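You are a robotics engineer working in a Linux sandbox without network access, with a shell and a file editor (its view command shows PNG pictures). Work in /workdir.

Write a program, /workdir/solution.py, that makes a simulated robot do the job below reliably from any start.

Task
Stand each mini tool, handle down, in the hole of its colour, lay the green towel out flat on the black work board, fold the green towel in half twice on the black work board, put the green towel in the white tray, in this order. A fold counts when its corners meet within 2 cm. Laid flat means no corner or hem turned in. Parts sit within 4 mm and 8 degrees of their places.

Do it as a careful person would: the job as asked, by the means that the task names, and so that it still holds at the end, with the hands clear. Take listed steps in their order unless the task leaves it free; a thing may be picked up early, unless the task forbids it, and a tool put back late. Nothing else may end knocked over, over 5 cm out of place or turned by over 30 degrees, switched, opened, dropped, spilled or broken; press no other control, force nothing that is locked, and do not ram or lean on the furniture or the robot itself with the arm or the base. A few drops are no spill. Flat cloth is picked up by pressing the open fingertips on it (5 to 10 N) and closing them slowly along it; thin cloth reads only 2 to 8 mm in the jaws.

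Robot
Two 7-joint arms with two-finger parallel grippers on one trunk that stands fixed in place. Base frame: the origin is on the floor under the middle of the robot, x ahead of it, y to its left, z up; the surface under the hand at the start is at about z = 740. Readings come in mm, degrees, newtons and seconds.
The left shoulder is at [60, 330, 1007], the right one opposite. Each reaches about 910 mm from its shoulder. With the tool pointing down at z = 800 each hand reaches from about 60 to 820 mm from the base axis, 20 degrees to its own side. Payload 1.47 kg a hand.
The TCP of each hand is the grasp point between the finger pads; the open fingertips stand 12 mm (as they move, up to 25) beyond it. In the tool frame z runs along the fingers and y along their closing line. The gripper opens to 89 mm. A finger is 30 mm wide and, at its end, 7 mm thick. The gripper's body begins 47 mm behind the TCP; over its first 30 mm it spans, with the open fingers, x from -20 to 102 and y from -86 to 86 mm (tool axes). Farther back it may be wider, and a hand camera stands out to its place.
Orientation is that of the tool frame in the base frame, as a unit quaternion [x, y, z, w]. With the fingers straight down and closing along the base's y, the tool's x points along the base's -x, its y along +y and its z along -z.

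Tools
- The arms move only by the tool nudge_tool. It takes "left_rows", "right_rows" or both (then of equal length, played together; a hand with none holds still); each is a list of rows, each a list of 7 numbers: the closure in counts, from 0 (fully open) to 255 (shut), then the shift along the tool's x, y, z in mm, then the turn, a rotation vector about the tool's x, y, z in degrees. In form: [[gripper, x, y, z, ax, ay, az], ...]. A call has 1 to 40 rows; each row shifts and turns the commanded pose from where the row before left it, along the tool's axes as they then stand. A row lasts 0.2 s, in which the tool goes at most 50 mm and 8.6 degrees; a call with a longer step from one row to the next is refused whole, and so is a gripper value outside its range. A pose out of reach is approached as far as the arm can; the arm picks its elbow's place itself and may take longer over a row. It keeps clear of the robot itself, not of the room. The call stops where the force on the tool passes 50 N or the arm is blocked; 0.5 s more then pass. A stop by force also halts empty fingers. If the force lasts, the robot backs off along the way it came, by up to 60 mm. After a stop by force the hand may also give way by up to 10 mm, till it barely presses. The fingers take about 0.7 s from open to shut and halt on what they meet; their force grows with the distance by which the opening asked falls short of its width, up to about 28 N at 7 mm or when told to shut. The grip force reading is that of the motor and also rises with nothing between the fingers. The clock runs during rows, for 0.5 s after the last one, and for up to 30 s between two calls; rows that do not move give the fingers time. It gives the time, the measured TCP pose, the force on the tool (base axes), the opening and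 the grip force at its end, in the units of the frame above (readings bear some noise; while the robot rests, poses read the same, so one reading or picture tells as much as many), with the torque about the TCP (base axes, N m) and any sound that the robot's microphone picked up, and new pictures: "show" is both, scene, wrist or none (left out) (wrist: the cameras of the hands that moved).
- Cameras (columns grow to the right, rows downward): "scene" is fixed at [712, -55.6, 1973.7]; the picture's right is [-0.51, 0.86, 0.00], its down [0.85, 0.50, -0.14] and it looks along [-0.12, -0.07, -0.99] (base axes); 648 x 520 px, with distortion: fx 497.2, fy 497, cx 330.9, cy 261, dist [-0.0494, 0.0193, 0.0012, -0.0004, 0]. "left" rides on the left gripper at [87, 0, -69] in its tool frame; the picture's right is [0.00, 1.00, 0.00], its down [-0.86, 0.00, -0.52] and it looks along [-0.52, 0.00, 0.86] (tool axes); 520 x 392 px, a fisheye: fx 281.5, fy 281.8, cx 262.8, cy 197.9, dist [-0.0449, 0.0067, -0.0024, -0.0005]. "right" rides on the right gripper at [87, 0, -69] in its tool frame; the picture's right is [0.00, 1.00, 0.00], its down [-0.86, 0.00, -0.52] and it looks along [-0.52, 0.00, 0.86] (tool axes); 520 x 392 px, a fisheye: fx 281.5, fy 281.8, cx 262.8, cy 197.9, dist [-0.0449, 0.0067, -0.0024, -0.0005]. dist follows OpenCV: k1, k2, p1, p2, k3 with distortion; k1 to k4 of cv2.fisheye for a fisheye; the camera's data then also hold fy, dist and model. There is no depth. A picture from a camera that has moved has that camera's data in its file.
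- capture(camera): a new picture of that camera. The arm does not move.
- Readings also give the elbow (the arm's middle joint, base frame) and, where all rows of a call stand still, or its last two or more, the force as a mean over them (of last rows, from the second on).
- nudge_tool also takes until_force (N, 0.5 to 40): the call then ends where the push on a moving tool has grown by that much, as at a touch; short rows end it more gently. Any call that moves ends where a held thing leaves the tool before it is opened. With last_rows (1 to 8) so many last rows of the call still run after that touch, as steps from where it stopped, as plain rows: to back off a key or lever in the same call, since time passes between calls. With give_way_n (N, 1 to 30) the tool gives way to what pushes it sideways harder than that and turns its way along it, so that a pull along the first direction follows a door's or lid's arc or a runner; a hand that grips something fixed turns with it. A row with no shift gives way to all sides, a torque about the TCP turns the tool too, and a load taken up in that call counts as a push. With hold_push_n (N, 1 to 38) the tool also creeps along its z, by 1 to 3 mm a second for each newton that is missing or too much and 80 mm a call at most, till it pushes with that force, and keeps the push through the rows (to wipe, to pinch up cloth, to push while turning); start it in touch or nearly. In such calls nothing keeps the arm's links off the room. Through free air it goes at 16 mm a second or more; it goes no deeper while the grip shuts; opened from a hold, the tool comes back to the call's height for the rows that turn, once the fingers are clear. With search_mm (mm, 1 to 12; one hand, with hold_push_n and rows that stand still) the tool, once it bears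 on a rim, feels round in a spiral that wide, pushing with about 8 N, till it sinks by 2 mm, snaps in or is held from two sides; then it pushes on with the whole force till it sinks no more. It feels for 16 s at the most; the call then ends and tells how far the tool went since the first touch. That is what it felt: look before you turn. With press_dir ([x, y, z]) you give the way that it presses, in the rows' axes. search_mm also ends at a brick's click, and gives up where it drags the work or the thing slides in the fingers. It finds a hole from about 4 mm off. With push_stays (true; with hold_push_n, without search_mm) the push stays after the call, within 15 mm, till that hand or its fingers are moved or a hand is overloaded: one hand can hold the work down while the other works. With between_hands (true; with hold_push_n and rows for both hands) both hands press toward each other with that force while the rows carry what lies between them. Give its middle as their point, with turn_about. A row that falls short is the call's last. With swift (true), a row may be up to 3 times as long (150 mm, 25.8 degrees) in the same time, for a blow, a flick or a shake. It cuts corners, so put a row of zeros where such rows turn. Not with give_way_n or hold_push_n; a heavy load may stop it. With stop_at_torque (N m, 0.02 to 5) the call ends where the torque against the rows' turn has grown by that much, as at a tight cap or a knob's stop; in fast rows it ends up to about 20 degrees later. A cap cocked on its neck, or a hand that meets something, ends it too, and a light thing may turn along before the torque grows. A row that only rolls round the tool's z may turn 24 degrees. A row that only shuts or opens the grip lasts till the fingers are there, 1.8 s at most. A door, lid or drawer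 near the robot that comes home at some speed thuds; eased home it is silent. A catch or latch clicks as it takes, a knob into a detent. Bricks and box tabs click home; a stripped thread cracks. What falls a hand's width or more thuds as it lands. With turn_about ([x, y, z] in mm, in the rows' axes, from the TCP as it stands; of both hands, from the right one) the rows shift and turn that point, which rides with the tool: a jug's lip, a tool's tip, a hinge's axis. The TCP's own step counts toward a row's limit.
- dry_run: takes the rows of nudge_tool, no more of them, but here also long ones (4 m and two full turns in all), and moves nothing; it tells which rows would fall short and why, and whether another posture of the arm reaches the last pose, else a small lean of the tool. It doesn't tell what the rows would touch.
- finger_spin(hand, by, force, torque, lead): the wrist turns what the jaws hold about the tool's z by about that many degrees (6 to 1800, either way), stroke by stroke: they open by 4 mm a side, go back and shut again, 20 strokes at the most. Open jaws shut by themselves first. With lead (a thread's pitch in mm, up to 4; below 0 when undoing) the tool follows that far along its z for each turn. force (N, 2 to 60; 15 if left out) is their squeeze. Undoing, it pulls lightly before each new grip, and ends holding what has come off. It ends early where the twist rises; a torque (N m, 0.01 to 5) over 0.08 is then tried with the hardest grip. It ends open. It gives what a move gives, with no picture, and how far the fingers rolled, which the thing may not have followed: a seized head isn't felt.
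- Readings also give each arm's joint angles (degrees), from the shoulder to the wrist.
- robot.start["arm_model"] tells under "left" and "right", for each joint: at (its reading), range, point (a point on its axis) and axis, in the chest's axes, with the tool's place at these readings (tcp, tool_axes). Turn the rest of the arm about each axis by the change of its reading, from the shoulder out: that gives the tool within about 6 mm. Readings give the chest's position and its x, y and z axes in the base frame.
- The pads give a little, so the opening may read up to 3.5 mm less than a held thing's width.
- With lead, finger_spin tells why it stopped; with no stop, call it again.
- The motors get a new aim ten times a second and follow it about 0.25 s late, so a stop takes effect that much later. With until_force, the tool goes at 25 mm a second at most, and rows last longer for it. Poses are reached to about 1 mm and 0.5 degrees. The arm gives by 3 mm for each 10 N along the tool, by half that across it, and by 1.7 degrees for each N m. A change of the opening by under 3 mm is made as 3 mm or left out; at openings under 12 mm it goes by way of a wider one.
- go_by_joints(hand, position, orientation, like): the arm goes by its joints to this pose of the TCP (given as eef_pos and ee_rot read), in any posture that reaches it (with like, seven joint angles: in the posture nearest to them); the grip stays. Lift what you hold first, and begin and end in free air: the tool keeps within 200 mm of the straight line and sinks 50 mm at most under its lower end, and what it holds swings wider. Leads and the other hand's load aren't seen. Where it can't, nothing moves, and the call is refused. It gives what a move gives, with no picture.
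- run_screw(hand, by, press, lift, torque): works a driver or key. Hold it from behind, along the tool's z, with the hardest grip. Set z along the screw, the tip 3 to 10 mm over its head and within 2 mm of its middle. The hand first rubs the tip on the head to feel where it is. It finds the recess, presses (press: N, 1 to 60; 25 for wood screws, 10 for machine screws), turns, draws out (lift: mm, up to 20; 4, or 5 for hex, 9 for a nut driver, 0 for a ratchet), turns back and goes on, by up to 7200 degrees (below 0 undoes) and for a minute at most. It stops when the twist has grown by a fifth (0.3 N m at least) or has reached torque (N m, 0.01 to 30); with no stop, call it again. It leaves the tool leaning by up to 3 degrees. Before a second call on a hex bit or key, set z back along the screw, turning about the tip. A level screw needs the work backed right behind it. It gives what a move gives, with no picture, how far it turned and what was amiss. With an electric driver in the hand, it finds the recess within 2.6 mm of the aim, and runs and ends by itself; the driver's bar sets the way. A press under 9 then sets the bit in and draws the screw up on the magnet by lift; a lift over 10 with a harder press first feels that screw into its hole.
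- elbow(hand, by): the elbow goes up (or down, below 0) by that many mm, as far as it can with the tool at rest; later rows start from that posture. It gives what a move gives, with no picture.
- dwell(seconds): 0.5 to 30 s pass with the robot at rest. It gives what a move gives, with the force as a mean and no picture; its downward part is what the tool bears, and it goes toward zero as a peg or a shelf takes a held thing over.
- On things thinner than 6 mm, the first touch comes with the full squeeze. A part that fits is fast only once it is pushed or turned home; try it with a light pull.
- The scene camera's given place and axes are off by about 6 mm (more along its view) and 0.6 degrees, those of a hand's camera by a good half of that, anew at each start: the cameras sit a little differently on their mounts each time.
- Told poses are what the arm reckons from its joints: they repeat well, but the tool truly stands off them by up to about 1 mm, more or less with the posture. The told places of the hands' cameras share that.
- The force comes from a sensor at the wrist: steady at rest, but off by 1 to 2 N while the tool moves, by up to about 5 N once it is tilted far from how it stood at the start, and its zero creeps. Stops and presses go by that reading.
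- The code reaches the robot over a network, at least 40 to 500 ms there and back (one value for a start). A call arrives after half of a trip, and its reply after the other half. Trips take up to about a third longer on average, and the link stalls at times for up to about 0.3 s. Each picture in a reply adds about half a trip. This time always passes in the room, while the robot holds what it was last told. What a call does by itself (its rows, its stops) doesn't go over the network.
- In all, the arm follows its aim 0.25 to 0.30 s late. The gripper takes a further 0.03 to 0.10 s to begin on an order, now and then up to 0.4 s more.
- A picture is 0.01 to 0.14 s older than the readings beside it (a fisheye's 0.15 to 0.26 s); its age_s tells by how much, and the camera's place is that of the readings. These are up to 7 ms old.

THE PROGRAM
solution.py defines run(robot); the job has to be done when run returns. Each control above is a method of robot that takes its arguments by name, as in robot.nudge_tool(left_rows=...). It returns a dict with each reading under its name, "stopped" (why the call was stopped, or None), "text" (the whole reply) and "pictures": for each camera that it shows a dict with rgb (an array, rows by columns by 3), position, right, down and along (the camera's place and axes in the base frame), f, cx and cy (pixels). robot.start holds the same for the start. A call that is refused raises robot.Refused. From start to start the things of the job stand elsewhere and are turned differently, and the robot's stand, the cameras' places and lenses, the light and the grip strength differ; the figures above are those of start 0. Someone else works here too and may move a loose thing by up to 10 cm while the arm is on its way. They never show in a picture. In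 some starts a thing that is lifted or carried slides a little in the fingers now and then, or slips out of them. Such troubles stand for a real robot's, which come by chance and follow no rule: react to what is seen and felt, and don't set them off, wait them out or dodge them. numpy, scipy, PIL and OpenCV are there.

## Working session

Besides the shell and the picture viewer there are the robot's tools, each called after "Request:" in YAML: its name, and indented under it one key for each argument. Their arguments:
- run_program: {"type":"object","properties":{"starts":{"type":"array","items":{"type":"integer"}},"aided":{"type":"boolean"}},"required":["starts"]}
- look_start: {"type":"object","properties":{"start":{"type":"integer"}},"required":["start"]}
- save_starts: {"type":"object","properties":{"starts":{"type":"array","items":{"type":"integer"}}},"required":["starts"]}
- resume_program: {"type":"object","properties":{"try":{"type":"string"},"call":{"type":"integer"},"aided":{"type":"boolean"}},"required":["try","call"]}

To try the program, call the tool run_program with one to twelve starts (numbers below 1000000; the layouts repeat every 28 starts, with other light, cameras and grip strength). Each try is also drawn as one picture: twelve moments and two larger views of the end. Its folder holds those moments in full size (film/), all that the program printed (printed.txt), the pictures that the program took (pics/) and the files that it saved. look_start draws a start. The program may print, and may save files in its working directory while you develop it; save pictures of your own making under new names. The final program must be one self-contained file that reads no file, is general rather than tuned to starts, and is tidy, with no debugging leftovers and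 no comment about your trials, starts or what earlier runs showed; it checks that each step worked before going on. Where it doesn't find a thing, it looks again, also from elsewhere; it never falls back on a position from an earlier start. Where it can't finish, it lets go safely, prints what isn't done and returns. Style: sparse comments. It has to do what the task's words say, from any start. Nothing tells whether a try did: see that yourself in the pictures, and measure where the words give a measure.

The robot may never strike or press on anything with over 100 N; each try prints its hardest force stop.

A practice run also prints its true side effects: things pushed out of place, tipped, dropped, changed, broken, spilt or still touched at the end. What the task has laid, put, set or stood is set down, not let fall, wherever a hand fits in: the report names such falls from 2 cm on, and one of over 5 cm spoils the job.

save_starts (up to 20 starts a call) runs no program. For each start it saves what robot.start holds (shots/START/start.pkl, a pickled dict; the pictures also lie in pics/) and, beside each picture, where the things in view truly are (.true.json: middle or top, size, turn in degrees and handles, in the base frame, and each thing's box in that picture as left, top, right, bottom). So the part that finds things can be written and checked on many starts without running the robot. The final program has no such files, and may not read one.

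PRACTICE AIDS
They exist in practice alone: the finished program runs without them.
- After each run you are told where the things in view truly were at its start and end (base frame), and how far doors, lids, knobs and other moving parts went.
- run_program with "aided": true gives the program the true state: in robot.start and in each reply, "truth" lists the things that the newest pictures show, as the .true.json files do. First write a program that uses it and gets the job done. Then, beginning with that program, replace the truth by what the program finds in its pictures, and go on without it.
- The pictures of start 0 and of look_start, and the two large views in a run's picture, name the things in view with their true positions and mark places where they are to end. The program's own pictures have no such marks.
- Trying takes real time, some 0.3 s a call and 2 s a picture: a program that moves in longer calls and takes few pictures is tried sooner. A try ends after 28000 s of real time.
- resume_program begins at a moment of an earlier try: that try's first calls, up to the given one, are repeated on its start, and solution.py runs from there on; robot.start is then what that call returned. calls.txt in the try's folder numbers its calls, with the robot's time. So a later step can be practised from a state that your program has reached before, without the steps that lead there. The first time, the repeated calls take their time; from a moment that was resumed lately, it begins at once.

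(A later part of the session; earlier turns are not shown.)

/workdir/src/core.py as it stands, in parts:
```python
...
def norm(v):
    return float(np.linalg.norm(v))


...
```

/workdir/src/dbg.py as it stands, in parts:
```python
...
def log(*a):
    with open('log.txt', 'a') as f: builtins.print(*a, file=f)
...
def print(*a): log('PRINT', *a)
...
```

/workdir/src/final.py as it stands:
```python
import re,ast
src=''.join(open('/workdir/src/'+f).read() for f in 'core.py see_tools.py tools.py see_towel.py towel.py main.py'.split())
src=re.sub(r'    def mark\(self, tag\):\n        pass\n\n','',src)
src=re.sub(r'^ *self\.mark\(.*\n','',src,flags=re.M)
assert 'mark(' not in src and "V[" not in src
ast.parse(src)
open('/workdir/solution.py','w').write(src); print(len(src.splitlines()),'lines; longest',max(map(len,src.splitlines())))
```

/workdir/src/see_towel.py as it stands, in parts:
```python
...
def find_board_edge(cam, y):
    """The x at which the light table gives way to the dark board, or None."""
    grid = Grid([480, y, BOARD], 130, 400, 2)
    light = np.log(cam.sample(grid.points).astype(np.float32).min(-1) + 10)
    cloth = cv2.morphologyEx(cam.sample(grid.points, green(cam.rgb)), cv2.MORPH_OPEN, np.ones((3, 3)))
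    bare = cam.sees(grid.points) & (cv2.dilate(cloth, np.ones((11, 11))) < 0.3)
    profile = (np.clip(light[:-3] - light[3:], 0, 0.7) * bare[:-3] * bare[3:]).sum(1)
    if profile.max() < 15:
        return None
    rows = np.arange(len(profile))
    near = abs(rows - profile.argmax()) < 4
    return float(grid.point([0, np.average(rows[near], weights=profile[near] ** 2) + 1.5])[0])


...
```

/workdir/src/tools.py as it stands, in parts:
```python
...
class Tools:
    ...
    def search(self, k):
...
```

```bash
cd /workdir; sed -i 's/if profile.max() < 15:/if profile.max() < 8:/' src/see_towel.py; python3 - <<'E'
import glob,re,numpy as np
n=0;t=0
for f in sorted(glob.glob('/workdir/runs/*/log.txt')):
    s=open(f).read(); n+=1; t+='stood' in s
    for l in s.splitlines():
        if 'MOVED' in l:
            d=np.array(re.search(r'\[(.*?)\]',l)[1].split(),float)
            if np.hypot(*d[:2])>9: print(f[14:27],l.strip()[:110])
print(n,t)
E
grep -h "inhand err" runs/*/log.txt | python3 -c "
import sys,re,numpy as np
v=[np.array(re.search(r'err \[(.*?)\]',l)[1].split(),float) for l in sys.stdin]; v=np.array(v); print(len(v),np.sort(np.linalg.norm(v,axis=1))[-12:])"
```

```text
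038_start169/ MOVED tube end [-44.   0.   0.] t 31.9 hand [  67.3 1099.2  265.3]
038_start169/ MOVED tube end [-44.   0.   0.] t 31.9 hand [ 111.3 1099.2  265.3]
038_start169/ MOVED tube end [88.  0.  0.] t 33.3 hand [  23.3 1099.3  265.3]
038_start169/ MOVED tube end [-44.   0.   0.] t 33.3 hand [  67.3 1099.3  265.3]
038_start169/ MOVED tube end [-44.   0.   0.] t 33.3 hand [ 111.3 1099.3  265.3]
038_start169/ MOVED tube end [88.  0.  0.] t 43.3 hand [  23.1 1099.1  265.3]
038_start169/ MOVED tube end [-44.   0.   0.] t 43.3 hand [  67.1 1099.1  265.3]
038_start169/ MOVED tube end [-44.   0.   0.] t 43.3 hand [ 111.1 1099.1  265.3]
038_start169/ MOVED tube end [88.  0.  0.] t 46.4 hand [328.8 982.   98.3]
038_start169/ MOVED tube end [-44.   0.   0.] t 46.4 hand [372.8 982.   98.3]
038_start169/ MOVED tube end [44.  0.  0.] t 47.8 hand [328.5 959.5  49.1]
038_start169/ MOVED tube end [-44.   0.   0.] t 47.8 hand [372.5 959.5  49.1]
038_start169/ MOVED tube end [44.  0.  0.] t 52.7 hand [328.7 959.8  20.4]
038_start169/ MOVED tube end [-44.   0.   0.] t 52.7 hand [372.7 959.8  20.4]
038_start169/ MOVED tube end [44.  0.  0.] t 56.5 hand [340.4 925.8 136.6]
038_start169/ MOVED tube end [-44.   0.   0.] t 58.2 hand [383.9 815.4 111.3]
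038_start169/ MOVED tube end [44.  0.  0.] t 63.3 hand [340.  816.1  61.1]
038_start169/ MOVED tube end [-44.   0.   0.] t 63.3 hand [384.  816.1  61.1]
038_start169/ MOVED tube end [44.  0.  0.] t 64.7 hand [339.7 816.2  61.9]
038_start169/ MOVED tube end [-44.   0.   0.] t 64.7 hand [383.7 816.2  61.9]
038_start169/ MOVED tube end [44.  0.  0.] t 66.9 hand [321.6 919.7 106.8]
038_start169/ MOVED tube end [-44.   0.   0.] t 66.9 hand [365.6 919.7 106.8]
038_start169/ MOVED tube end [44.  0.  0.] t 70.9 hand [414.8 981.  102.4]
038_start169/ MOVED tube end [-44.   0.   0.] t 78.2 hand [457.3 960.2  22.9]
038_start169/ MOVED tube end [44.  0.  0.] t 82.2 hand [275.4 928.1 135.9]
038_start169/ MOVED tube end [-44.   0.   0.] t 82.2 hand [319.4 928.1 135.9]
038_start169/ MOVED tube end [44.  0.  0.] t 84.0 hand [275.5 818.2 110.4]
038_start169/ MOVED tube end [-44.   0.   0.] t 84.0 hand [319.5 818.2 110.4]
038_start169/ MOVED tube end [44.  0.  0.] t 89.3 hand [275.6 818.6  61. ]
038_start169/ MOVED tube end [-44.   0.   0.] t 89.3 hand [319.6 818.6  61. ]
038_start169/ MOVED tube end [44.  0.  0.] t 91.7 hand [275.7 818.9  60.6]
038_start169/ MOVED tube end [-44.   0.   0.] t 91.7 hand [319.7 818.9  60.6]
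038_start169/ MOVED tube end [44.  0.  0.] t 93.8 hand [257.9 922.2 106.3]
038_start169/ MOVED tube end [-44.   0.   0.] t 93.8 hand [301.9 922.2 106.3]
038_start169/ MOVED tube end [44.  0.  0.] t 97.7 hand [372.8 979.5 100. ]
038_start169/ MOVED tube end [-44.   0.   0.] t 99.0 hand [416.4 959.4  47.4]
038_start169/ MOVED tube end [44.  0.  0.] t 103.5 hand [371.5 959.2  19.7]
038_start169/ MOVED tube end [-44.   0.   0.] t 103.5 hand [415.5 959.2  19.7]
038_start169/ MOVED tube end [44.  0.  0.] t 107.4 hand [212.  925.6 136.8]
038_start169/ MOVED tube end [-44.   0.   0.] t 107.4 hand [256.  925.6 136.8]
038_start169/ MOVED tube end [44.  0.  0.] t 109.1 hand [211.7 815.6 110.1]
038_start169/ MOVED tube end [-44.   0.   0.] t 109.1 hand [255.7 815.6 110.1]
038_start169/ MOVED tube end [44.  0.  0.] t 114.2 hand [211.5 815.7  61.7]
038_start169/ MOVED tube end [-44.   0.   0.] t 114.2 hand [255.5 815.7  61.7]
038_start169/ MOVED tube end [44.  0.  0.] t 115.6 hand [211.6 815.7  62.4]
038_start169/ MOVED tube end [-44.   0.   0.] t 115.6 hand [255.6 815.7  62.4]
038_start169/ MOVED tube end [44.  0.  0.] t 117.8 hand [194.2 919.5 108. ]
038_start169/ MOVED tube end [-44.   0.   0.] t 117.8 hand [238.2 919.5 108. ]
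038_start169/ MOVED tube end [44.  0.  0.] t 121.6 hand [152.3 979.8 100.2]
038_start169/ MOVED tube end [-44.   0.   0.] t 121.6 hand [196.3 979.8 100.2]
038_start169/ MOVED tube end [-44.   0.   0.] t 121.6 hand [240.3 979.8 100.2]
038_start169/ MOVED tube end [88.  0.  0.] t 122.9 hand [152.6 956.5  47.4]
038_start169/ MOVED tube end [-44.   0.   0.] t 122.9 hand [196.6 956.5  47.4]
038_start169/ MOVED tube end [44.  0.  0.] t 127.6 hand [152.9 957.5  20.5]
038_start169/ MOVED tube end [-44.   0.   0.] t 127.6 hand [196.9 957.5  20.5]
038_start169/ MOVED tube end [44.  0.  0.] t 131.5 hand [147.8 926.1 137.1]
038_start169/ MOVED tube end [-44.   0.   0.] t 131.5 hand [191.8 926.1 137.1]
038_start169/ MOVED tube end [44.  0.  0.] t 133.2 hand [147.9 815.7 110.8]
038_start169/ MOVED tube end [-44.   0.   0.] t 133.2 hand [191.9 815.7 110.8]
038_start169/ MOVED tube end [44.  0.  0.] t 138.2 hand [148.2 815.5  63.5]
038_start169/ MOVED tube end [-44.   0.   0.] t 138.2 hand [192.2 815.5  63.5]
038_start169/ MOVED tube end [44.  0.  0.] t 139.6 hand [148.1 815.4  64.3]
038_start169/ MOVED tube end [-44.   0.   0.] t 139.6 hand [192.1 815.4  64.3]
038_start169/ MOVED tube end [44.  0.  0.] t 141.8 hand [130.  918.7 109.6]
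038_start169/ MOVED tube end [-44.   0.   0.] t 141.8 hand [174.  918.7 109.6]
038_start169/ MOVED tube end [44.  0.  0.] t 145.6 hand [240.8 981.5 100.2]
038_start169/ MOVED tube end [-44.   0.   0.] t 145.6 hand [284.8 981.5 100.2]
038_start169/ MOVED tube end [44.  0.  0.] t 146.9 hand [240.7 958.1  47.6]
038_start169/ MOVED tube end [-44.   0.   0.] t 146.9 hand [284.7 958.1  47.6]
038_start169/ MOVED tube end [44.  0.  0.] t 151.5 hand [241.1 958.7  20.5]
038_start169/ MOVED tube end [-44.   0.   0.] t 151.5 hand [285.1 958.7  20.5]
038_start169/ MOVED tube end [44.  0.  0.] t 155.4 hand [372.9 958.7 136.5]
038_start169/ MOVED tube end [-44.   0.   0.] t 162.2 hand [416.3 848.2  62.1]
038_start169/ MOVED tube end [44.  0.  0.] t 163.6 hand [372.2 848.3  63.3]
038_start169/ MOVED tube end [-44.   0.   0.] t 163.6 hand [416.2 848.3  63.3]
038_start169/ MOVED tube end [44.  0.  0.] t 165.8 hand [353.5 951.6 108.4]
038_start169/ MOVED tube end [-44.   0.   0.] t 169.6 hand [240.9 980.3  99. ]
038_start169/ MOVED tube end [44.  0.  0.] t 170.9 hand [196.4 958.2  47.8]
038_start169/ MOVED tube end [-44.   0.   0.] t 170.9 hand [240.4 958.2  47.8]
038_start169/ MOVED tube end [44.  0.  0.] t 175.7 hand [196.2 959.2  20.7]
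038_start169/ MOVED tube end [-44.   0.   0.] t 175.7 hand [240.2 959.2  20.7]
038_start169/ MOVED tube end [44.  0.  0.] t 179.5 hand [307.6 958.3 136.6]
038_start169/ MOVED tube end [-44.   0.   0.] t 181.2 hand [352.4 848.3 110.7]
038_start169/ MOVED tube end [44.  0.  0.] t 186.3 hand [308.2 848.3  61.8]
038_start169/ MOVED tube end [-44.   0.   0.] t 186.3 hand [352.2 848.3  61.8]
038_start169/ MOVED tube end [44.  0.  0.] t 187.7 hand [308.8 849.2  62.6]
038_start169/ MOVED tube end [-44.   0.   0.] t 187.7 hand [352.8 849.2  62.6]
038_start169/ MOVED tube end [44.  0.  0.] t 189.9 hand [290.2 952.3 107.9]
038_start169/ MOVED tube end [-44.   0.   0.] t 189.9 hand [334.2 952.3 107.9]
038_start169/ MOVED tube end [44.  0.  0.] t 191.3 hand [290.2 952.3 235.4]
038_start169/ MOVED tube end [-44.   0.   0.] t 191.3 hand [334.2 952.3 235.4]
038_start169/ MOVED tube end [44.  0.  0.] t 193.3 hand [263.2 987.6 243.5]
038_start169/ MOVED tube end [-44.   0.   0.] t 193.3 hand [307.2 987.6 243.5]
038_start169/ MOVED tube end [44.  0.  0.] t 194.7 hand [263.5 987.4 243.7]
038_start169/ MOVED tube end [-44.   0.   0.] t 194.7 hand [307.5 987.4 243.7]
038_start169/ MOVED tube end [44.  0.  0.] t 197.3 hand [108.5 979.7 100.1]
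038_start169/ MOVED tube end [-44.   0.   0.] t 197.3 hand [152.5 979.7 100.1]
038_start169/ MOVED tube end [-44.   0.   0.] t 197.3 hand [196.5 979.7 100.1]
038_start169/ MOVED tube end [88.  0.  0.] t 198.7 hand [109.1 959.4  47.1]
038_start169/ MOVED tube end [-44.   0.   0.] t 198.7 hand [153.1 959.4  47.1]
038_start169/ MOVED tube end [-44.   0.   0.] t 198.7 hand [197.1 959.4  47.1]
038_start169/ MOVED tube end [88.  0.  0.] t 203.2 hand [109.4 959.6  20.6]
038_start169/ MOVED tube end [-44.   0.   0.] t 203.2 hand [153.4 959.6  20.6]
038_start169/ MOVED tube end [-44.   0.   0.] t 203.2 hand [197.4 959.6  20.6]
038_start169/ MOVED tube end [88.  0.  0.] t 207.0 hand [244.2 958.5 136.2]
038_start169/ MOVED tube end [-44.   0.   0.] t 207.0 hand [288.2 958.5 136.2]
038_start169/ MOVED tube end [44.  0.  0.] t 208.8 hand [243.6 847.6 110.6]
038_start169/ MOVED tube end [-44.   0.   0.] t 208.8 hand [287.6 847.6 110.6]
038_start169/ MOVED tube end [44.  0.  0.] t 214.1 hand [243.8 848.3  61.2]
038_start169/ MOVED tube end [-44.   0.   0.] t 214.1 hand [287.8 848.3  61.2]
038_start169/ MOVED tube end [44.  0.  0.] t 215.4 hand [243.8 848.3  62.3]
038_start169/ MOVED tube end [-44.   0.   0.] t 215.4 hand [287.8 848.3  62.3]
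038_start169/ MOVED tube end [44.  0.  0.] t 217.6 hand [225.6 952.2 107.6]
038_start169/ MOVED tube end [-44.   0.   0.] t 217.6 hand [269.6 952.2 107.6]
038_start169/ MOVED tube end [44.  0.  0.] t 221.4 hand [284.6 979.5  99.7]
038_start169/ MOVED tube end [-44.   0.   0.] t 221.4 hand [328.6 979.5  99.7]
038_start169/ MOVED tube end [44.  0.  0.] t 223.6 hand [264.2 987.6 243.7]
038_start169/ MOVED tube end [-44.   0.   0.] t 223.6 hand [308.2 987.6 243.7]
038_start169/ MOVED tube end [44.  0.  0.] t 226.1 hand [ 143.1 1077.9  243.7]
038_start169/ MOVED tube end [-44.   0.   0.] t 226.1 hand [ 187.1 1077.9  243.7]
038_start169/ MOVED tube end [-44.   0.   0.] t 226.1 hand [ 231.1 1077.9  243.7]
038_start169/ MOVED tube end [88.  0.  0.] t 229.0 hand [285.8 977.8  99.7]
038_start169/ MOVED tube end [-44.   0.   0.] t 229.0 hand [329.8 977.8  99.7]
038_start169/ MOVED tube end [44.  0.  0.] t 231.2 hand [264.  987.6 243.6]
038_start169/ MOVED tube end [-44.   0.   0.] t 231.2 hand [308.  987.6 243.6]
038_start169/ MOVED tube end [44.  0.  0.] t 233.6 hand [ 143.7 1077.9  243.3]
038_start169/ MOVED tube end [-44.   0.   0.] t 233.6 hand [ 187.7 1077.9  243.3]
038_start169/ MOVED tube end [-44.   0.   0.] t 233.6 hand [ 231.7 1077.9  243.3]
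038_start169/ MOVED tube end [88.  0.  0.] t 236.5 hand [285.5 977.2  99.9]
038_start169/ MOVED tube end [-44.   0.   0.] t 236.5 hand [329.5 977.2  99.9]
038_start169/ MOVED tube end [44.  0.  0.] t 238.7 hand [262.5 987.9 243.7]
038_start169/ MOVED tube end [-44.   0.   0.] t 238.7 hand [306.5 987.9 243.7]
038_start169/ MOVED tube end [44.  0.  0.] t 241.2 hand [ 143.7 1077.7  243. ]
038_start169/ MOVED tube end [-44.   0.   0.] t 241.2 hand [ 187.7 1077.7  243. ]
038_start169/ MOVED tube end [-44.   0.   0.] t 241.2 hand [ 231.7 1077.7  243. ]
038_start169/ MOVED tube end [88.  0.  0.] t 243.9 hand [285.1 978.2 100. ]
038_start169/ MOVED tube end [-44.   0.   0.] t 243.9 hand [329.1 978.2 100. ]
038_start169/ MOVED tube end [44.  0.  0.] t 246.1 hand [264.3 987.9 243.9]
038_start169/ MOVED tube end [-44.   0.   0.] t 246.1 hand [308.3 987.9 243.9]
038_start169/ MOVED tube end [44.  0.  0.] t 248.6 hand [ 143.5 1077.2  243.9]
038_start169/ MOVED tube end [-44.   0.   0.] t 248.6 hand [ 187.5 1077.2  243.9]
038_start169/ MOVED tube end [-44.   0.   0.] t 248.6 hand [ 231.5 1077.2  243.9]
038_start169/ MOVED tube end [88.  0.  0.] t 251.5 hand [285.9 978.   99. ]
038_start169/ MOVED tube end [-44.   0.   0.] t 251.5 hand [329.9 978.   99. ]
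038_start169/ MOVED tube end [44.  0.  0.] t 253.7 hand [263.  987.5 243.8]
038_start169/ MOVED tube end [-44.   0.   0.] t 253.7 hand [307.  987.5 243.8]
038_start169/ MOVED tube end [44.  0.  0.] t 256.2 hand [ 142.8 1077.1  242.9]
038_start169/ MOVED tube end [-44.   0.   0.] t 256.2 hand [ 186.8 1077.1  242.9]
038_start169/ MOVED tube end [-44.   0.   0.] t 256.2 hand [ 230.8 1077.1  242.9]
038_start169/ MOVED tube end [88.  0.  0.] t 258.9 hand [286.2 978.4 100.4]
038_start169/ MOVED tube end [-44.   0.   0.] t 258.9 hand [330.2 978.4 100.4]
038_start169/ MOVED tube end [44.  0.  0.] t 261.1 hand [263.6 988.2 244.2]
038_start169/ MOVED tube end [-44.   0.   0.] t 261.1 hand [307.6 988.2 244.2]
038_start169/ MOVED tube end [44.  0.  0.] t 263.6 hand [284.3 978.7  99.9]
038_start169/ MOVED tube end [-44.   0.   0.] t 263.6 hand [328.3 978.7  99.9]
038_start169/ MOVED tube end [44.  0.  0.] t 265.8 hand [264.  987.1 243.6]
038_start169/ MOVED tube end [-44.   0.   0.] t 265.8 hand [308.  987.1 243.6]
038_start169/ MOVED tube end [44.  0.  0.] t 268.3 hand [ 143.6 1077.3  243.1]
038_start169/ MOVED tube end [-44.   0.   0.] t 268.3 hand [ 187.6 1077.3  243.1]
038_start169/ MOVED tube end [-44.   0.   0.] t 268.3 hand [ 231.6 1077.3  243.1]
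038_start169/ MOVED tube end [88.  0.  0.] t 271.0 hand [284.2 976.7  99.5]
038_start169/ MOVED tube end [-44.   0.   0.] t 271.0 hand [328.2 976.7  99.5]
038_start169/ MOVED tube end [44.  0.  0.] t 273.2 hand [264.1 987.3 244.1]
038_start169/ MOVED tube end [-44.   0.   0.] t 273.2 hand [308.1 987.3 244.1]
038_start169/ MOVED tube end [44.  0.  0.] t 275.7 hand [285.2 978.7 100.1]
038_start169/ MOVED tube end [-44.   0.   0.] t 275.7 hand [329.2 978.7 100.1]
038_start169/ MOVED tube end [44.  0.  0.] t 277.9 hand [263.1 987.9 243.3]
038_start169/ MOVED tube end [-44.   0.   0.] t 277.9 hand [307.1 987.9 243.3]
038_start169/ MOVED tube end [44.  0.  0.] t 280.4 hand [ 143.3 1076.9  243.7]
038_start169/ MOVED tube end [-44.   0.   0.] t 280.4 hand [ 187.3 1076.9  243.7]
038_start169/ MOVED tube end [-44.   0.   0.] t 280.4 hand [ 231.3 1076.9  243.7]
038_start169/ MOVED tube end [88.  0.  0.] t 283.3 hand [285.8 978.4  99.5]
038_start169/ MOVED tube end [-44.   0.   0.] t 283.3 hand [329.8 978.4  99.5]
038_start169/ MOVED tube end [44.  0.  0.] t 285.4 hand [263.9 988.1 243.5]
038_start169/ MOVED tube end [-44.   0.   0.] t 285.4 hand [307.9 988.1 243.5]
038_start169/ MOVED tube end [44.  0.  0.] t 287.9 hand [ 143.2 1077.7  243.3]
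038_start169/ MOVED tube end [-44.   0.   0.] t 287.9 hand [ 187.2 1077.7  243.3]
038_start169/ MOVED tube end [-44.   0.   0.] t 287.9 hand [ 231.2 1077.7  243.3]
038_start169/ MOVED tube end [88.  0.  0.] t 290.8 hand [284.8 977.7 100. ]
038_start169/ MOVED tube end [-44.   0.   0.] t 290.8 hand [328.8 977.7 100. ]
038_start169/ MOVED tube end [44.  0.  0.] t 293.0 hand [264.2 987.2 244. ]
038_start169/ MOVED tube end [-44.   0.   0.] t 293.0 hand [308.2 987.2 244. ]
038_start169/ MOVED tube end [44.  0.  0.] t 295.4 hand [ 142.9 1077.2  243.8]
038_start169/ MOVED tube end [-44.   0.   0.] t 295.4 hand [ 186.9 1077.2  243.8]
038_start169/ MOVED tube end [-44.   0.   0.] t 295.4 hand [ 230.9 1077.2  243.8]
038_start169/ MOVED tube end [88.  0.  0.] t 298.3 hand [285.1 978.5  99.4]
038_start169/ MOVED tube end [-44.   0.   0.] t 298.3 hand [329.1 978.5  99.4]
038_start169/ MOVED tube end [44.  0.  0.] t 300.5 hand [263.5 987.7 244.1]
038_start169/ MOVED tube end [-44.   0.   0.] t 300.5 hand [307.5 987.7 244.1]
038_start169/ MOVED tube end [44.  0.  0.] t 302.9 hand [285.3 978.7  99.2]
038_start169/ MOVED tube end [-44.   0.   0.] t 302.9 hand [329.3 978.7  99.2]
038_start169/ MOVED tube end [44.  0.  0.] t 305.1 hand [264.3 987.3 244.2]
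038_start169/ MOVED tube end [-44.   0.   0.] t 305.1 hand [308.3 987.3 244.2]
< truncated lines 194-823 >
... 66.3 1098.8  265.2]
038_start185/ MOVED tube end [-44.   0.   0.] t 262.1 hand [ 110.3 1098.8  265.2]
038_start185/ MOVED tube end [88.  0.  0.] t 263.5 hand [  23.3 1099.5  265.2]
038_start185/ MOVED tube end [-44.   0.   0.] t 263.5 hand [  67.3 1099.5  265.2]
038_start185/ MOVED tube end [-44.   0.   0.] t 263.5 hand [ 111.3 1099.5  265.2]
038_start185/ MOVED tube end [88.  0.  0.] t 409.1 hand [ 23.6 849.3 238. ]
038_start185/ MOVED tube end [-44.   0.   0.] t 465.7 hand [ 67.5 849.2 238. ]
038_start185/ MOVED tube end [44.  0.  0.] t 467.6 hand [ 23.6 849.2 238. ]
038_start185/ MOVED tube end [-44.   0.   0.] t 467.6 hand [ 67.6 849.2 238. ]
038_start185/ MOVED tube end [44.  0.  0.] t 469.5 hand [ 23.6 849.2 238. ]
038_start185/ MOVED tube end [-44.   0.   0.] t 469.5 hand [ 67.6 849.2 238. ]
038_start185/ MOVED tube end [44.  0.  0.] t 471.6 hand [ 23.6 849.1 238. ]
038_start185/ MOVED tube end [-44.   0.   0.] t 471.6 hand [ 67.6 849.1 238. ]
038_start188/ MOVED tube end [-44.   0.   0.] t 34.5 hand [  67.1 1099.7  265.1]
038_start188/ MOVED tube end [-44.   0.   0.] t 34.5 hand [ 111.1 1099.7  265.1]
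038_start188/ MOVED tube end [88.  0.  0.] t 36.1 hand [  23.1 1099.7  265. ]
038_start188/ MOVED tube end [-44.   0.   0.] t 36.1 hand [  67.1 1099.7  265. ]
038_start188/ MOVED tube end [-44.   0.   0.] t 36.1 hand [ 111.1 1099.7  265. ]
038_start188/ MOVED tube end [88.  0.  0.] t 44.3 hand [  23.  1099.7  265. ]
038_start188/ MOVED tube end [-44.   0.   0.] t 44.3 hand [  67.  1099.7  265. ]
038_start188/ MOVED tube end [-44.   0.   0.] t 44.3 hand [ 111.  1099.7  265. ]
038_start188/ MOVED tube end [88.  0.  0.] t 47.5 hand [327.9 978.5  98.6]
038_start188/ MOVED tube end [-44.   0.   0.] t 47.5 hand [371.9 978.5  98.6]
038_start188/ MOVED tube end [44.  0.  0.] t 49.2 hand [327.2 957.2  48.3]
038_start188/ MOVED tube end [-44.   0.   0.] t 49.2 hand [371.2 957.2  48.3]
038_start188/ MOVED tube end [44.  0.  0.] t 54.3 hand [327.7 958.   20.7]
038_start188/ MOVED tube end [-44.   0.   0.] t 54.3 hand [371.7 958.   20.7]
038_start188/ MOVED tube end [44.  0.  0.] t 58.3 hand [339.2 924.7 136. ]
038_start188/ MOVED tube end [-44.   0.   0.] t 58.3 hand [383.2 924.7 136. ]
038_start188/ MOVED tube end [44.  0.  0.] t 60.2 hand [338.7 815.3 111. ]
038_start188/ MOVED tube end [-44.   0.   0.] t 60.2 hand [382.7 815.3 111. ]
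038_start188/ MOVED tube end [44.  0.  0.] t 65.4 hand [339.2 815.5  63.5]
038_start188/ MOVED tube end [-44.   0.   0.] t 65.4 hand [383.2 815.5  63.5]
038_start188/ MOVED tube end [44.  0.  0.] t 66.9 hand [338.8 815.4  64.6]
038_start188/ MOVED tube end [-44.   0.   0.] t 66.9 hand [382.8 815.4  64.6]
038_start188/ MOVED tube end [44.  0.  0.] t 69.3 hand [320.7 918.9 109.5]
038_start188/ MOVED tube end [-44.   0.   0.] t 69.3 hand [364.7 918.9 109.5]
038_start188/ MOVED tube end [44.  0.  0.] t 73.4 hand [415.1 975.6 101.8]
038_start188/ MOVED tube end [-44.   0.   0.] t 73.4 hand [459.1 975.6 101.8]
038_start188/ MOVED tube end [44.  0.  0.] t 75.1 hand [412.7 959.   52. ]
038_start188/ MOVED tube end [-44.   0.   0.] t 75.1 hand [456.7 959.   52. ]
038_start188/ MOVED tube end [44.  0.  0.] t 80.1 hand [411.9 958.8  22.9]
038_start188/ MOVED tube end [-44.   0.   0.] t 80.1 hand [455.9 958.8  22.9]
038_start188/ MOVED tube end [44.  0.  0.] t 84.1 hand [274.8 927.3 135.9]
038_start188/ MOVED tube end [-44.   0.   0.] t 84.1 hand [318.8 927.3 135.9]
038_start188/ MOVED tube end [44.  0.  0.] t 86.0 hand [275.1 817.1 111.1]
038_start188/ MOVED tube end [-44.   0.   0.] t 86.0 hand [319.1 817.1 111.1]
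038_start188/ MOVED tube end [44.  0.  0.] t 91.0 hand [274.6 817.3  63.4]
038_start188/ MOVED tube end [-44.   0.   0.] t 91.0 hand [318.6 817.3  63.4]
038_start188/ MOVED tube end [44.  0.  0.] t 92.7 hand [274.6 817.6  63.9]
038_start188/ MOVED tube end [-44.   0.   0.] t 92.7 hand [318.6 817.6  63.9]
038_start188/ MOVED tube end [44.  0.  0.] t 95.0 hand [256.6 920.7 108.7]
038_start188/ MOVED tube end [-44.   0.   0.] t 95.0 hand [300.6 920.7 108.7]
038_start188/ MOVED tube end [44.  0.  0.] t 99.0 hand [372.4 977.8 100. ]
038_start188/ MOVED tube end [-44.   0.   0.] t 99.0 hand [416.4 977.8 100. ]
038_start188/ MOVED tube end [44.  0.  0.] t 100.7 hand [369.7 957.7  47.6]
038_start188/ MOVED tube end [-44.   0.   0.] t 100.7 hand [413.7 957.7  47.6]
038_start188/ MOVED tube end [44.  0.  0.] t 105.3 hand [370.2 957.7  19.7]
038_start188/ MOVED tube end [-44.   0.   0.] t 105.3 hand [414.2 957.7  19.7]
038_start188/ MOVED tube end [44.  0.  0.] t 109.3 hand [211.9 923.9 137.9]
038_start188/ MOVED tube end [-44.   0.   0.] t 109.3 hand [255.9 923.9 137.9]
038_start188/ MOVED tube end [44.  0.  0.] t 111.2 hand [212.  814.4 110.6]
038_start188/ MOVED tube end [-44.   0.   0.] t 111.2 hand [256.  814.4 110.6]
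038_start188/ MOVED tube end [44.  0.  0.] t 116.4 hand [211.9 815.2  63.6]
038_start188/ MOVED tube end [-44.   0.   0.] t 116.4 hand [255.9 815.2  63.6]
038_start188/ MOVED tube end [44.  0.  0.] t 117.9 hand [212.  814.9  64.6]
038_start188/ MOVED tube end [-44.   0.   0.] t 117.9 hand [256.  814.9  64.6]
038_start188/ MOVED tube end [44.  0.  0.] t 120.2 hand [193.4 918.2 109.3]
038_start188/ MOVED tube end [-44.   0.   0.] t 120.2 hand [237.4 918.2 109.3]
038_start188/ MOVED tube end [44.  0.  0.] t 124.2 hand [152.7 978.2 100.4]
038_start188/ MOVED tube end [-44.   0.   0.] t 124.2 hand [196.7 978.2 100.4]
038_start188/ MOVED tube end [-44.   0.   0.] t 124.2 hand [240.7 978.2 100.4]
038_start188/ MOVED tube end [88.  0.  0.] t 125.9 hand [151.2 958.   46.8]
038_start188/ MOVED tube end [-44.   0.   0.] t 125.9 hand [195.2 958.   46.8]
038_start188/ MOVED tube end [44.  0.  0.] t 130.6 hand [151.3 957.5  20.6]
038_start188/ MOVED tube end [-44.   0.   0.] t 130.6 hand [195.3 957.5  20.6]
038_start188/ MOVED tube end [44.  0.  0.] t 134.6 hand [147.4 926.1 136.2]
038_start188/ MOVED tube end [-44.   0.   0.] t 134.6 hand [191.4 926.1 136.2]
038_start188/ MOVED tube end [44.  0.  0.] t 137.3 hand [147.3 816.1 111.7]
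038_start188/ MOVED tube end [-44.   0.   0.] t 137.3 hand [191.3 816.1 111.7]
038_start188/ MOVED tube end [44.  0.  0.] t 140.0 hand [147.4 814.6  92.8]
038_start188/ MOVED tube end [-44.   0.   0.] t 140.0 hand [191.4 814.6  92.8]
038_start188/ MOVED tube end [44.  0.  0.] t 143.6 hand [147.  814.8  66.2]
038_start188/ MOVED tube end [-44.   0.   0.] t 143.6 hand [191.  814.8  66.2]
038_start188/ MOVED tube end [44.  0.  0.] t 145.9 hand [146.7 815.   66.6]
038_start188/ MOVED tube end [-44.   0.   0.] t 145.9 hand [190.7 815.   66.6]
038_start188/ MOVED tube end [44.  0.  0.] t 148.2 hand [128.9 919.1 111.2]
038_start188/ MOVED tube end [-44.   0.   0.] t 148.2 hand [172.9 919.1 111.2]
038_start188/ MOVED tube end [44.  0.  0.] t 152.3 hand [240.6 979.7 100. ]
038_start188/ MOVED tube end [-44.   0.   0.] t 152.3 hand [284.6 979.7 100. ]
038_start188/ MOVED tube end [44.  0.  0.] t 154.0 hand [238.9 957.6  47.6]
038_start188/ MOVED tube end [-44.   0.   0.] t 154.0 hand [282.9 957.6  47.6]
038_start188/ MOVED tube end [44.  0.  0.] t 158.8 hand [238.7 958.   20.6]
038_start188/ MOVED tube end [-44.   0.   0.] t 158.8 hand [282.7 958.   20.6]
038_start188/ MOVED tube end [44.  0.  0.] t 162.8 hand [371.6 956.  135.8]
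038_start188/ MOVED tube end [-44.   0.   0.] t 162.8 hand [415.6 956.  135.8]
038_start188/ MOVED tube end [44.  0.  0.] t 164.7 hand [372.2 846.9 111.2]
038_start188/ MOVED tube end [-44.   0.   0.] t 164.7 hand [416.2 846.9 111.2]
038_start188/ MOVED tube end [44.  0.  0.] t 169.8 hand [372.1 847.6  63.3]
038_start188/ MOVED tube end [-44.   0.   0.] t 169.8 hand [416.1 847.6  63.3]
038_start188/ MOVED tube end [44.  0.  0.] t 171.3 hand [371.9 847.9  64.1]
038_start188/ MOVED tube end [-44.   0.   0.] t 171.3 hand [415.9 847.9  64.1]
038_start188/ MOVED tube end [44.  0.  0.] t 173.6 hand [353.1 950.5 108.5]
038_start188/ MOVED tube end [-44.   0.   0.] t 173.6 hand [397.1 950.5 108.5]
038_start188/ MOVED tube end [44.  0.  0.] t 177.6 hand [196.8 979.6 100.5]
038_start188/ MOVED tube end [-44.   0.   0.] t 177.6 hand [240.8 979.6 100.5]
038_start188/ MOVED tube end [44.  0.  0.] t 179.1 hand [194.9 956.7  47.4]
038_start188/ MOVED tube end [-44.   0.   0.] t 179.1 hand [238.9 956.7  47.4]
038_start188/ MOVED tube end [44.  0.  0.] t 183.6 hand [194.6 957.7  20.5]
038_start188/ MOVED tube end [-44.   0.   0.] t 183.6 hand [238.6 957.7  20.5]
038_start188/ MOVED tube end [44.  0.  0.] t 187.6 hand [307.8 956.4 135.4]
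038_start188/ MOVED tube end [-44.   0.   0.] t 187.6 hand [351.8 956.4 135.4]
038_start188/ MOVED tube end [44.  0.  0.] t 189.5 hand [308.  846.8 111.2]
038_start188/ MOVED tube end [-44.   0.   0.] t 189.5 hand [352.  846.8 111.2]
038_start188/ MOVED tube end [44.  0.  0.] t 194.5 hand [307.9 848.1  63.7]
038_start188/ MOVED tube end [-44.   0.   0.] t 194.5 hand [351.9 848.1  63.7]
038_start188/ MOVED tube end [44.  0.  0.] t 196.1 hand [307.9 848.3  64.5]
038_start188/ MOVED tube end [-44.   0.   0.] t 196.1 hand [351.9 848.3  64.5]
038_start188/ MOVED tube end [44.  0.  0.] t 198.4 hand [289.7 951.2 109.6]
038_start188/ MOVED tube end [-44.   0.   0.] t 198.4 hand [333.7 951.2 109.6]
038_start188/ MOVED tube end [44.  0.  0.] t 199.9 hand [289.2 950.9 234.8]
038_start188/ MOVED tube end [-44.   0.   0.] t 199.9 hand [333.2 950.9 234.8]
038_start188/ MOVED tube end [44.  0.  0.] t 202.2 hand [262.5 986.7 244.4]
038_start188/ MOVED tube end [-44.   0.   0.] t 202.2 hand [306.5 986.7 244.4]
038_start188/ MOVED tube end [-44.   0.   0.] t 202.2 hand [350.5 986.7 244.4]
038_start188/ MOVED tube end [88.  0.  0.] t 203.8 hand [262.6 986.4 242.5]
038_start188/ MOVED tube end [-44.   0.   0.] t 203.8 hand [306.6 986.4 242.5]
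038_start188/ MOVED tube end [-44.   0.   0.] t 203.8 hand [350.6 986.4 242.5]
038_start188/ MOVED tube end [88.  0.  0.] t 206.7 hand [108.6 977.9 100.3]
038_start188/ MOVED tube end [-44.   0.   0.] t 206.7 hand [152.6 977.9 100.3]
038_start188/ MOVED tube end [-44.   0.   0.] t 206.7 hand [196.6 977.9 100.3]
038_start188/ MOVED tube end [88.  0.  0.] t 208.2 hand [108.4 956.5  47.5]
038_start188/ MOVED tube end [-44.   0.   0.] t 208.2 hand [152.4 956.5  47.5]
038_start188/ MOVED tube end [-44.   0.   0.] t 208.2 hand [196.4 956.5  47.5]
038_start188/ MOVED tube end [88.  0.  0.] t 212.7 hand [107.6 956.5  19.9]
038_start188/ MOVED tube end [-44.   0.   0.] t 212.7 hand [151.6 956.5  19.9]
038_start188/ MOVED tube end [44.  0.  0.] t 216.7 hand [243.8 956.9 137.9]
038_start188/ MOVED tube end [-44.   0.   0.] t 216.7 hand [287.8 956.9 137.9]
038_start188/ MOVED tube end [44.  0.  0.] t 219.4 hand [243.9 847.7 111.8]
038_start188/ MOVED tube end [-44.   0.   0.] t 219.4 hand [287.9 847.7 111.8]
038_start188/ MOVED tube end [44.  0.  0.] t 224.4 hand [243.5 847.9  64.8]
038_start188/ MOVED tube end [-44.   0.   0.] t 224.4 hand [287.5 847.9  64.8]
038_start188/ MOVED tube end [44.  0.  0.] t 226.7 hand [243.6 847.8  65.7]
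038_start188/ MOVED tube end [-44.   0.   0.] t 226.7 hand [287.6 847.8  65.7]
038_start188/ MOVED tube end [44.  0.  0.] t 229.0 hand [225.7 950.3 110.3]
038_start188/ MOVED tube end [-44.   0.   0.] t 229.0 hand [269.7 950.3 110.3]
038_start188/ MOVED tube end [44.  0.  0.] t 233.0 hand [283.7 979.1  99.8]
038_start188/ MOVED tube end [-44.   0.   0.] t 233.0 hand [327.7 979.1  99.8]
038_start188/ MOVED tube end [44.  0.  0.] t 234.5 hand [284.1 958.1  48.6]
038_start188/ MOVED tube end [-44.   0.   0.] t 234.5 hand [328.1 958.1  48.6]
038_start188/ MOVED tube end [44.  0.  0.] t 239.2 hand [283.5 958.1  20.7]
038_start188/ MOVED tube end [-44.   0.   0.] t 239.2 hand [327.5 958.1  20.7]
038_start188/ MOVED tube end [44.  0.  0.] t 243.2 hand [179.2 957.8 136.1]
038_start188/ MOVED tube end [-44.   0.   0.] t 243.2 hand [223.2 957.8 136.1]
038_start188/ MOVED tube end [44.  0.  0.] t 245.1 hand [179.7 847.9 110.2]
038_start188/ MOVED tube end [-44.   0.   0.] t 245.1 hand [223.7 847.9 110.2]
038_start188/ MOVED tube end [44.  0.  0.] t 250.2 hand [180.1 847.8  63.4]
038_start188/ MOVED tube end [-44.   0.   0.] t 250.2 hand [224.1 847.8  63.4]
038_start188/ MOVED tube end [44.  0.  0.] t 251.7 hand [179.9 848.   64.3]
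038_start188/ MOVED tube end [-44.   0.   0.] t 251.7 hand [223.9 848.   64.3]
038_start188/ MOVED tube end [44.  0.  0.] t 254.0 hand [161.9 951.4 109. ]
038_start188/ MOVED tube end [-44.   0.   0.] t 254.0 hand [205.9 951.4 109. ]
038_start188/ MOVED tube end [44.  0.  0.] t 255.5 hand [161.7 951.1 195.7]
038_start188/ MOVED tube end [-44.   0.   0.] t 255.5 hand [205.7 951.1 195.7]
038_start188/ MOVED tube end [-44.   0.   0.] t 255.5 hand [249.7 951.1 195.7]
038_start188/ MOVED tube end [88.  0.  0.] t 259.0 hand [  23.  1099.7  265.2]
038_start188/ MOVED tube end [-44.   0.   0.] t 259.0 hand [  67.  1099.7  265.2]
038_start188/ MOVED tube end [-44.   0.   0.] t 259.0 hand [ 111.  1099.7  265.2]
038_start188/ MOVED tube end [88.  0.  0.] t 265.0 hand [  23.3 1099.2  264.9]
038_start188/ MOVED tube end [-44.   0.   0.] t 471.7 hand [ 66.4 849.1 237.2]
038_start188/ MOVED tube end [44.  0.  0.] t 473.7 hand [ 22.5 849.  237.1]
038_start188/ MOVED tube end [-44.   0.   0.] t 473.7 hand [ 66.5 849.  237.1]
038_start188/ MOVED tube end [44.  0.  0.] t 475.7 hand [ 22.5 849.  237.1]
038_start188/ MOVED tube end [-44.   0.   0.] t 475.7 hand [ 66.5 849.  237.1]
038_start188/ MOVED tube end [44.  0.  0.] t 477.1 hand [ 22.6 849.  237.1]
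038_start188/ MOVED tube end [-44.   0.   0.] t 477.1 hand [ 66.6 849.  237.1]
038_start188/ MOVED tube end [44.  0.  0.] t 479.1 hand [ 22.6 849.1 237.2]
038_start188/ MOVED tube end [-44.   0.   0.] t 479.1 hand [ 66.6 849.1 237.2]
038_start188/ MOVED tube end [44.  0.  0.] t 480.6 hand [ 22.5 849.  237.1]
038_start188/ MOVED tube end [-44.   0.   0.] t 480.6 hand [ 66.5 849.  237.1]
038_start191/ MOVED tube end [-44.   0.   0.] t 34.5 hand [  67.4 1100.   264.8]
038_start191/ MOVED tube end [-44.   0.   0.] t 34.5 hand [ 111.4 1100.   264.8]
038_start191/ MOVED tube end [88.  0.  0.] t 36.0 hand [  23.4 1100.   264.8]
038_start191/ MOVED tube end [-44.   0.   0.] t 36.0 hand [  67.4 1100.   264.8]
038_start191/ MOVED tube end [-44.   0.   0.] t 36.0 hand [ 111.4 1100.   264.8]
038_start191/ MOVED tube end [88.  0.  0.] t 44.0 hand [  23.3 1099.8  264.5]
038_start191/ MOVED tube end [-44.   0.   0.] t 44.0 hand [  67.3 1099.8  264.5]
038_start191/ MOVED tube end [-44.   0.   0.] t 44.0 hand [ 111.3 1099.8  264.5]
038_start191/ MOVED tube end [44.  0.  0.] t 264.5 hand [ 66.2 847.3 237. ]
038_start194/ MOVED tube end [88.  0.  0.] t 311.2 hand [ 64.2 848.5 235.5]
038_start194/ MOVED tube end [-44.   0.   0.] t 311.2 hand [108.2 848.5 235.5]
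199 24
190 [ 4.04227659  4.12310563  4.13158565  4.15451562  4.36692111  4.411349
  4.46654229  4.48776113  4.55850853  4.88057374  4.95075752 29.01465147]
```

```bash
cd /workdir; grep -H "MOVED" runs/*/log.txt | grep -v "tube end" | python3 -c "
import sys,re,numpy as np
for l in sys.stdin:
    d=np.array(re.search(r'\[(.*?)\]',l)[1].split(),float)
    if np.hypot(*d[:2])>9: print(l[5:18],l.split('MOVED')[1].strip()[:90])" | head -12; grep -H "inhand err \[[^]]*2[0-9]\.[0-9]" runs/*/log.txt | cut -c1-150 | head -3; cd src; python3 final.py; cp ../solution.py ../final_v2.py
```

```text
038_start185/ mini tamper [65. -6.  1.] t 97.1 hand [-64.3   7.9  45.5]
1394 lines; longest 129
```

```bash
cd /workdir; grep -v "tube end" runs/038_start185/log.txt | grep -B3 -A14 "MOVED mini tamper" | cut -c1-170; grep -H "inhand" runs/*/log.txt | python3 -c "
import sys,re,numpy as np
for l in sys.stdin:
    d=np.array(re.search(r'err \[(.*?)\]',l)[1].split(),float)
    if np.linalg.norm(d)>9: print(l[:170])"
```

```text
   push 35.7 [-0.9 -0.9  0.2]
   track (array([0.4, 0.5]), 6) 
   stood 4 t 91.7 (array([656.,  78., 825.]), 0, -87.0) real 150
   MOVED mini tamper [65. -6.  1.] t 97.1 hand [-64.3   7.9  45.5]
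   inplace False ['0.000 0.32', '0.006 0.95']
PRINT Trying again: the grasp missed
 pick 2 end [-61.6   0.   27.1] w 14.9 q [  2.  66.  13.  50. -16.  53. -92.] true (array([815., 232., 757.]), 90, 165.0)
   track (array([0.5, 0.4]), 4) inhand err [-0.   0.8  2.3] tilt 0
   push 8.2 [-0.4 -1.1 -1. ]
   push 34.9 [-0.5 -1.3  0.8]
   track (array([0.3, 0.4]), 6) 
   stood 2 t 135.7 (array([592.,  77., 819.]), 0, 120.0) real 227
   inplace True ['0.007 1.67', '0.005 1.30']
 pick 0 end [-61.9   0.   23.2] w 14.5 q [-22.  24.  34. 125. -27.  38. -58.] true (array([530., 234., 756.]), 90, -180.0)
   track (array([0.3, 0.2]), 5) inhand err [-0.3 -0.1  2.8] tilt 0
   push 34.8 [-0.5 -0.7 -0.1]
   track (array([ 0.5, -0.3]), 7) 
   stood 0 t 160.1 (array([528.,  78., 823.]), 0, -82.0) real 270
runs/037_start149/log.txt:   track (array([ 0.3, -0.6]), 4) inhand err [-0.2  0.9 29. ] tilt 0
```

```bash
cd /workdir; grep -v "tube end" runs/037_start149/log.txt | grep -B4 -A8 "0.9 29. \]" | cut -c1-170; grep -H "stood" runs/*/log.txt | cut -d/ -f2 | cut -c1-3 | uniq -c | tr '\n' ' '
```

```text
 pick 4 end [-62.5   0.   24.8] w 14.8 q [ 10.  64.  -4.  52.  -1.  57. -81.] true (array([792., 231., 756.]), 90, 178.0)
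   track (array([-0.5, -1. ]), 4) inhand err [-0.2  0.8  2.6] tilt 0
   stood 4 drift [0. 0.] t 162.2 (array([656.,  81., 825.]), 0, -87.0) real 305
 pick 2 end [-62.1   0.   23. ] w 14.8 q [  7.  60.   3.  56.  -6.  64. -79.] true (array([749., 208., 757.]), 90, -180.0)
   track (array([ 0.3, -0.6]), 4) inhand err [-0.2  0.9 29. ] tilt 0
   stood 2 drift [0. 0.] t 185.8 (array([591.,  80., 819.]), 0, -76.0) real 341
 pick 0 end [-61.8   0.   23.1] w 14.4 q [-14.  22.  25. 126. -21.  37. -63.] true (array([529., 234., 756.]), 90, -7.0)
   track (array([ 0.9, -0.6]), 5) inhand err [-0.   1.1  1.1] tilt 0
   stood 0 drift [0. 0.] t 209.0 (array([527.,  79., 823.]), 0, -79.0) real 377
 pick 7 end [-61.3   0.   23. ] w 14.4 q [ -4.  34.  16. 105. -17.  44. -69.] true (array([617., 236., 756.]), 90, 15.0)
   track (array([-1.1, -1. ]), 7) inhand err [-0.4  0.6  1.1] tilt 0
   stood 7 drift [0. 0.] t 232.2 (array([751., 114., 821.]), 0, -79.0) real 415
 pick 5 end [-62.1   0.   23.1] w 14.4 q [ -6.  28.  18. 116. -17.  40. -67.] true (array([572., 232., 758.]), 90, 0.0)
     16 016      96 037      30 038      48 049 
```

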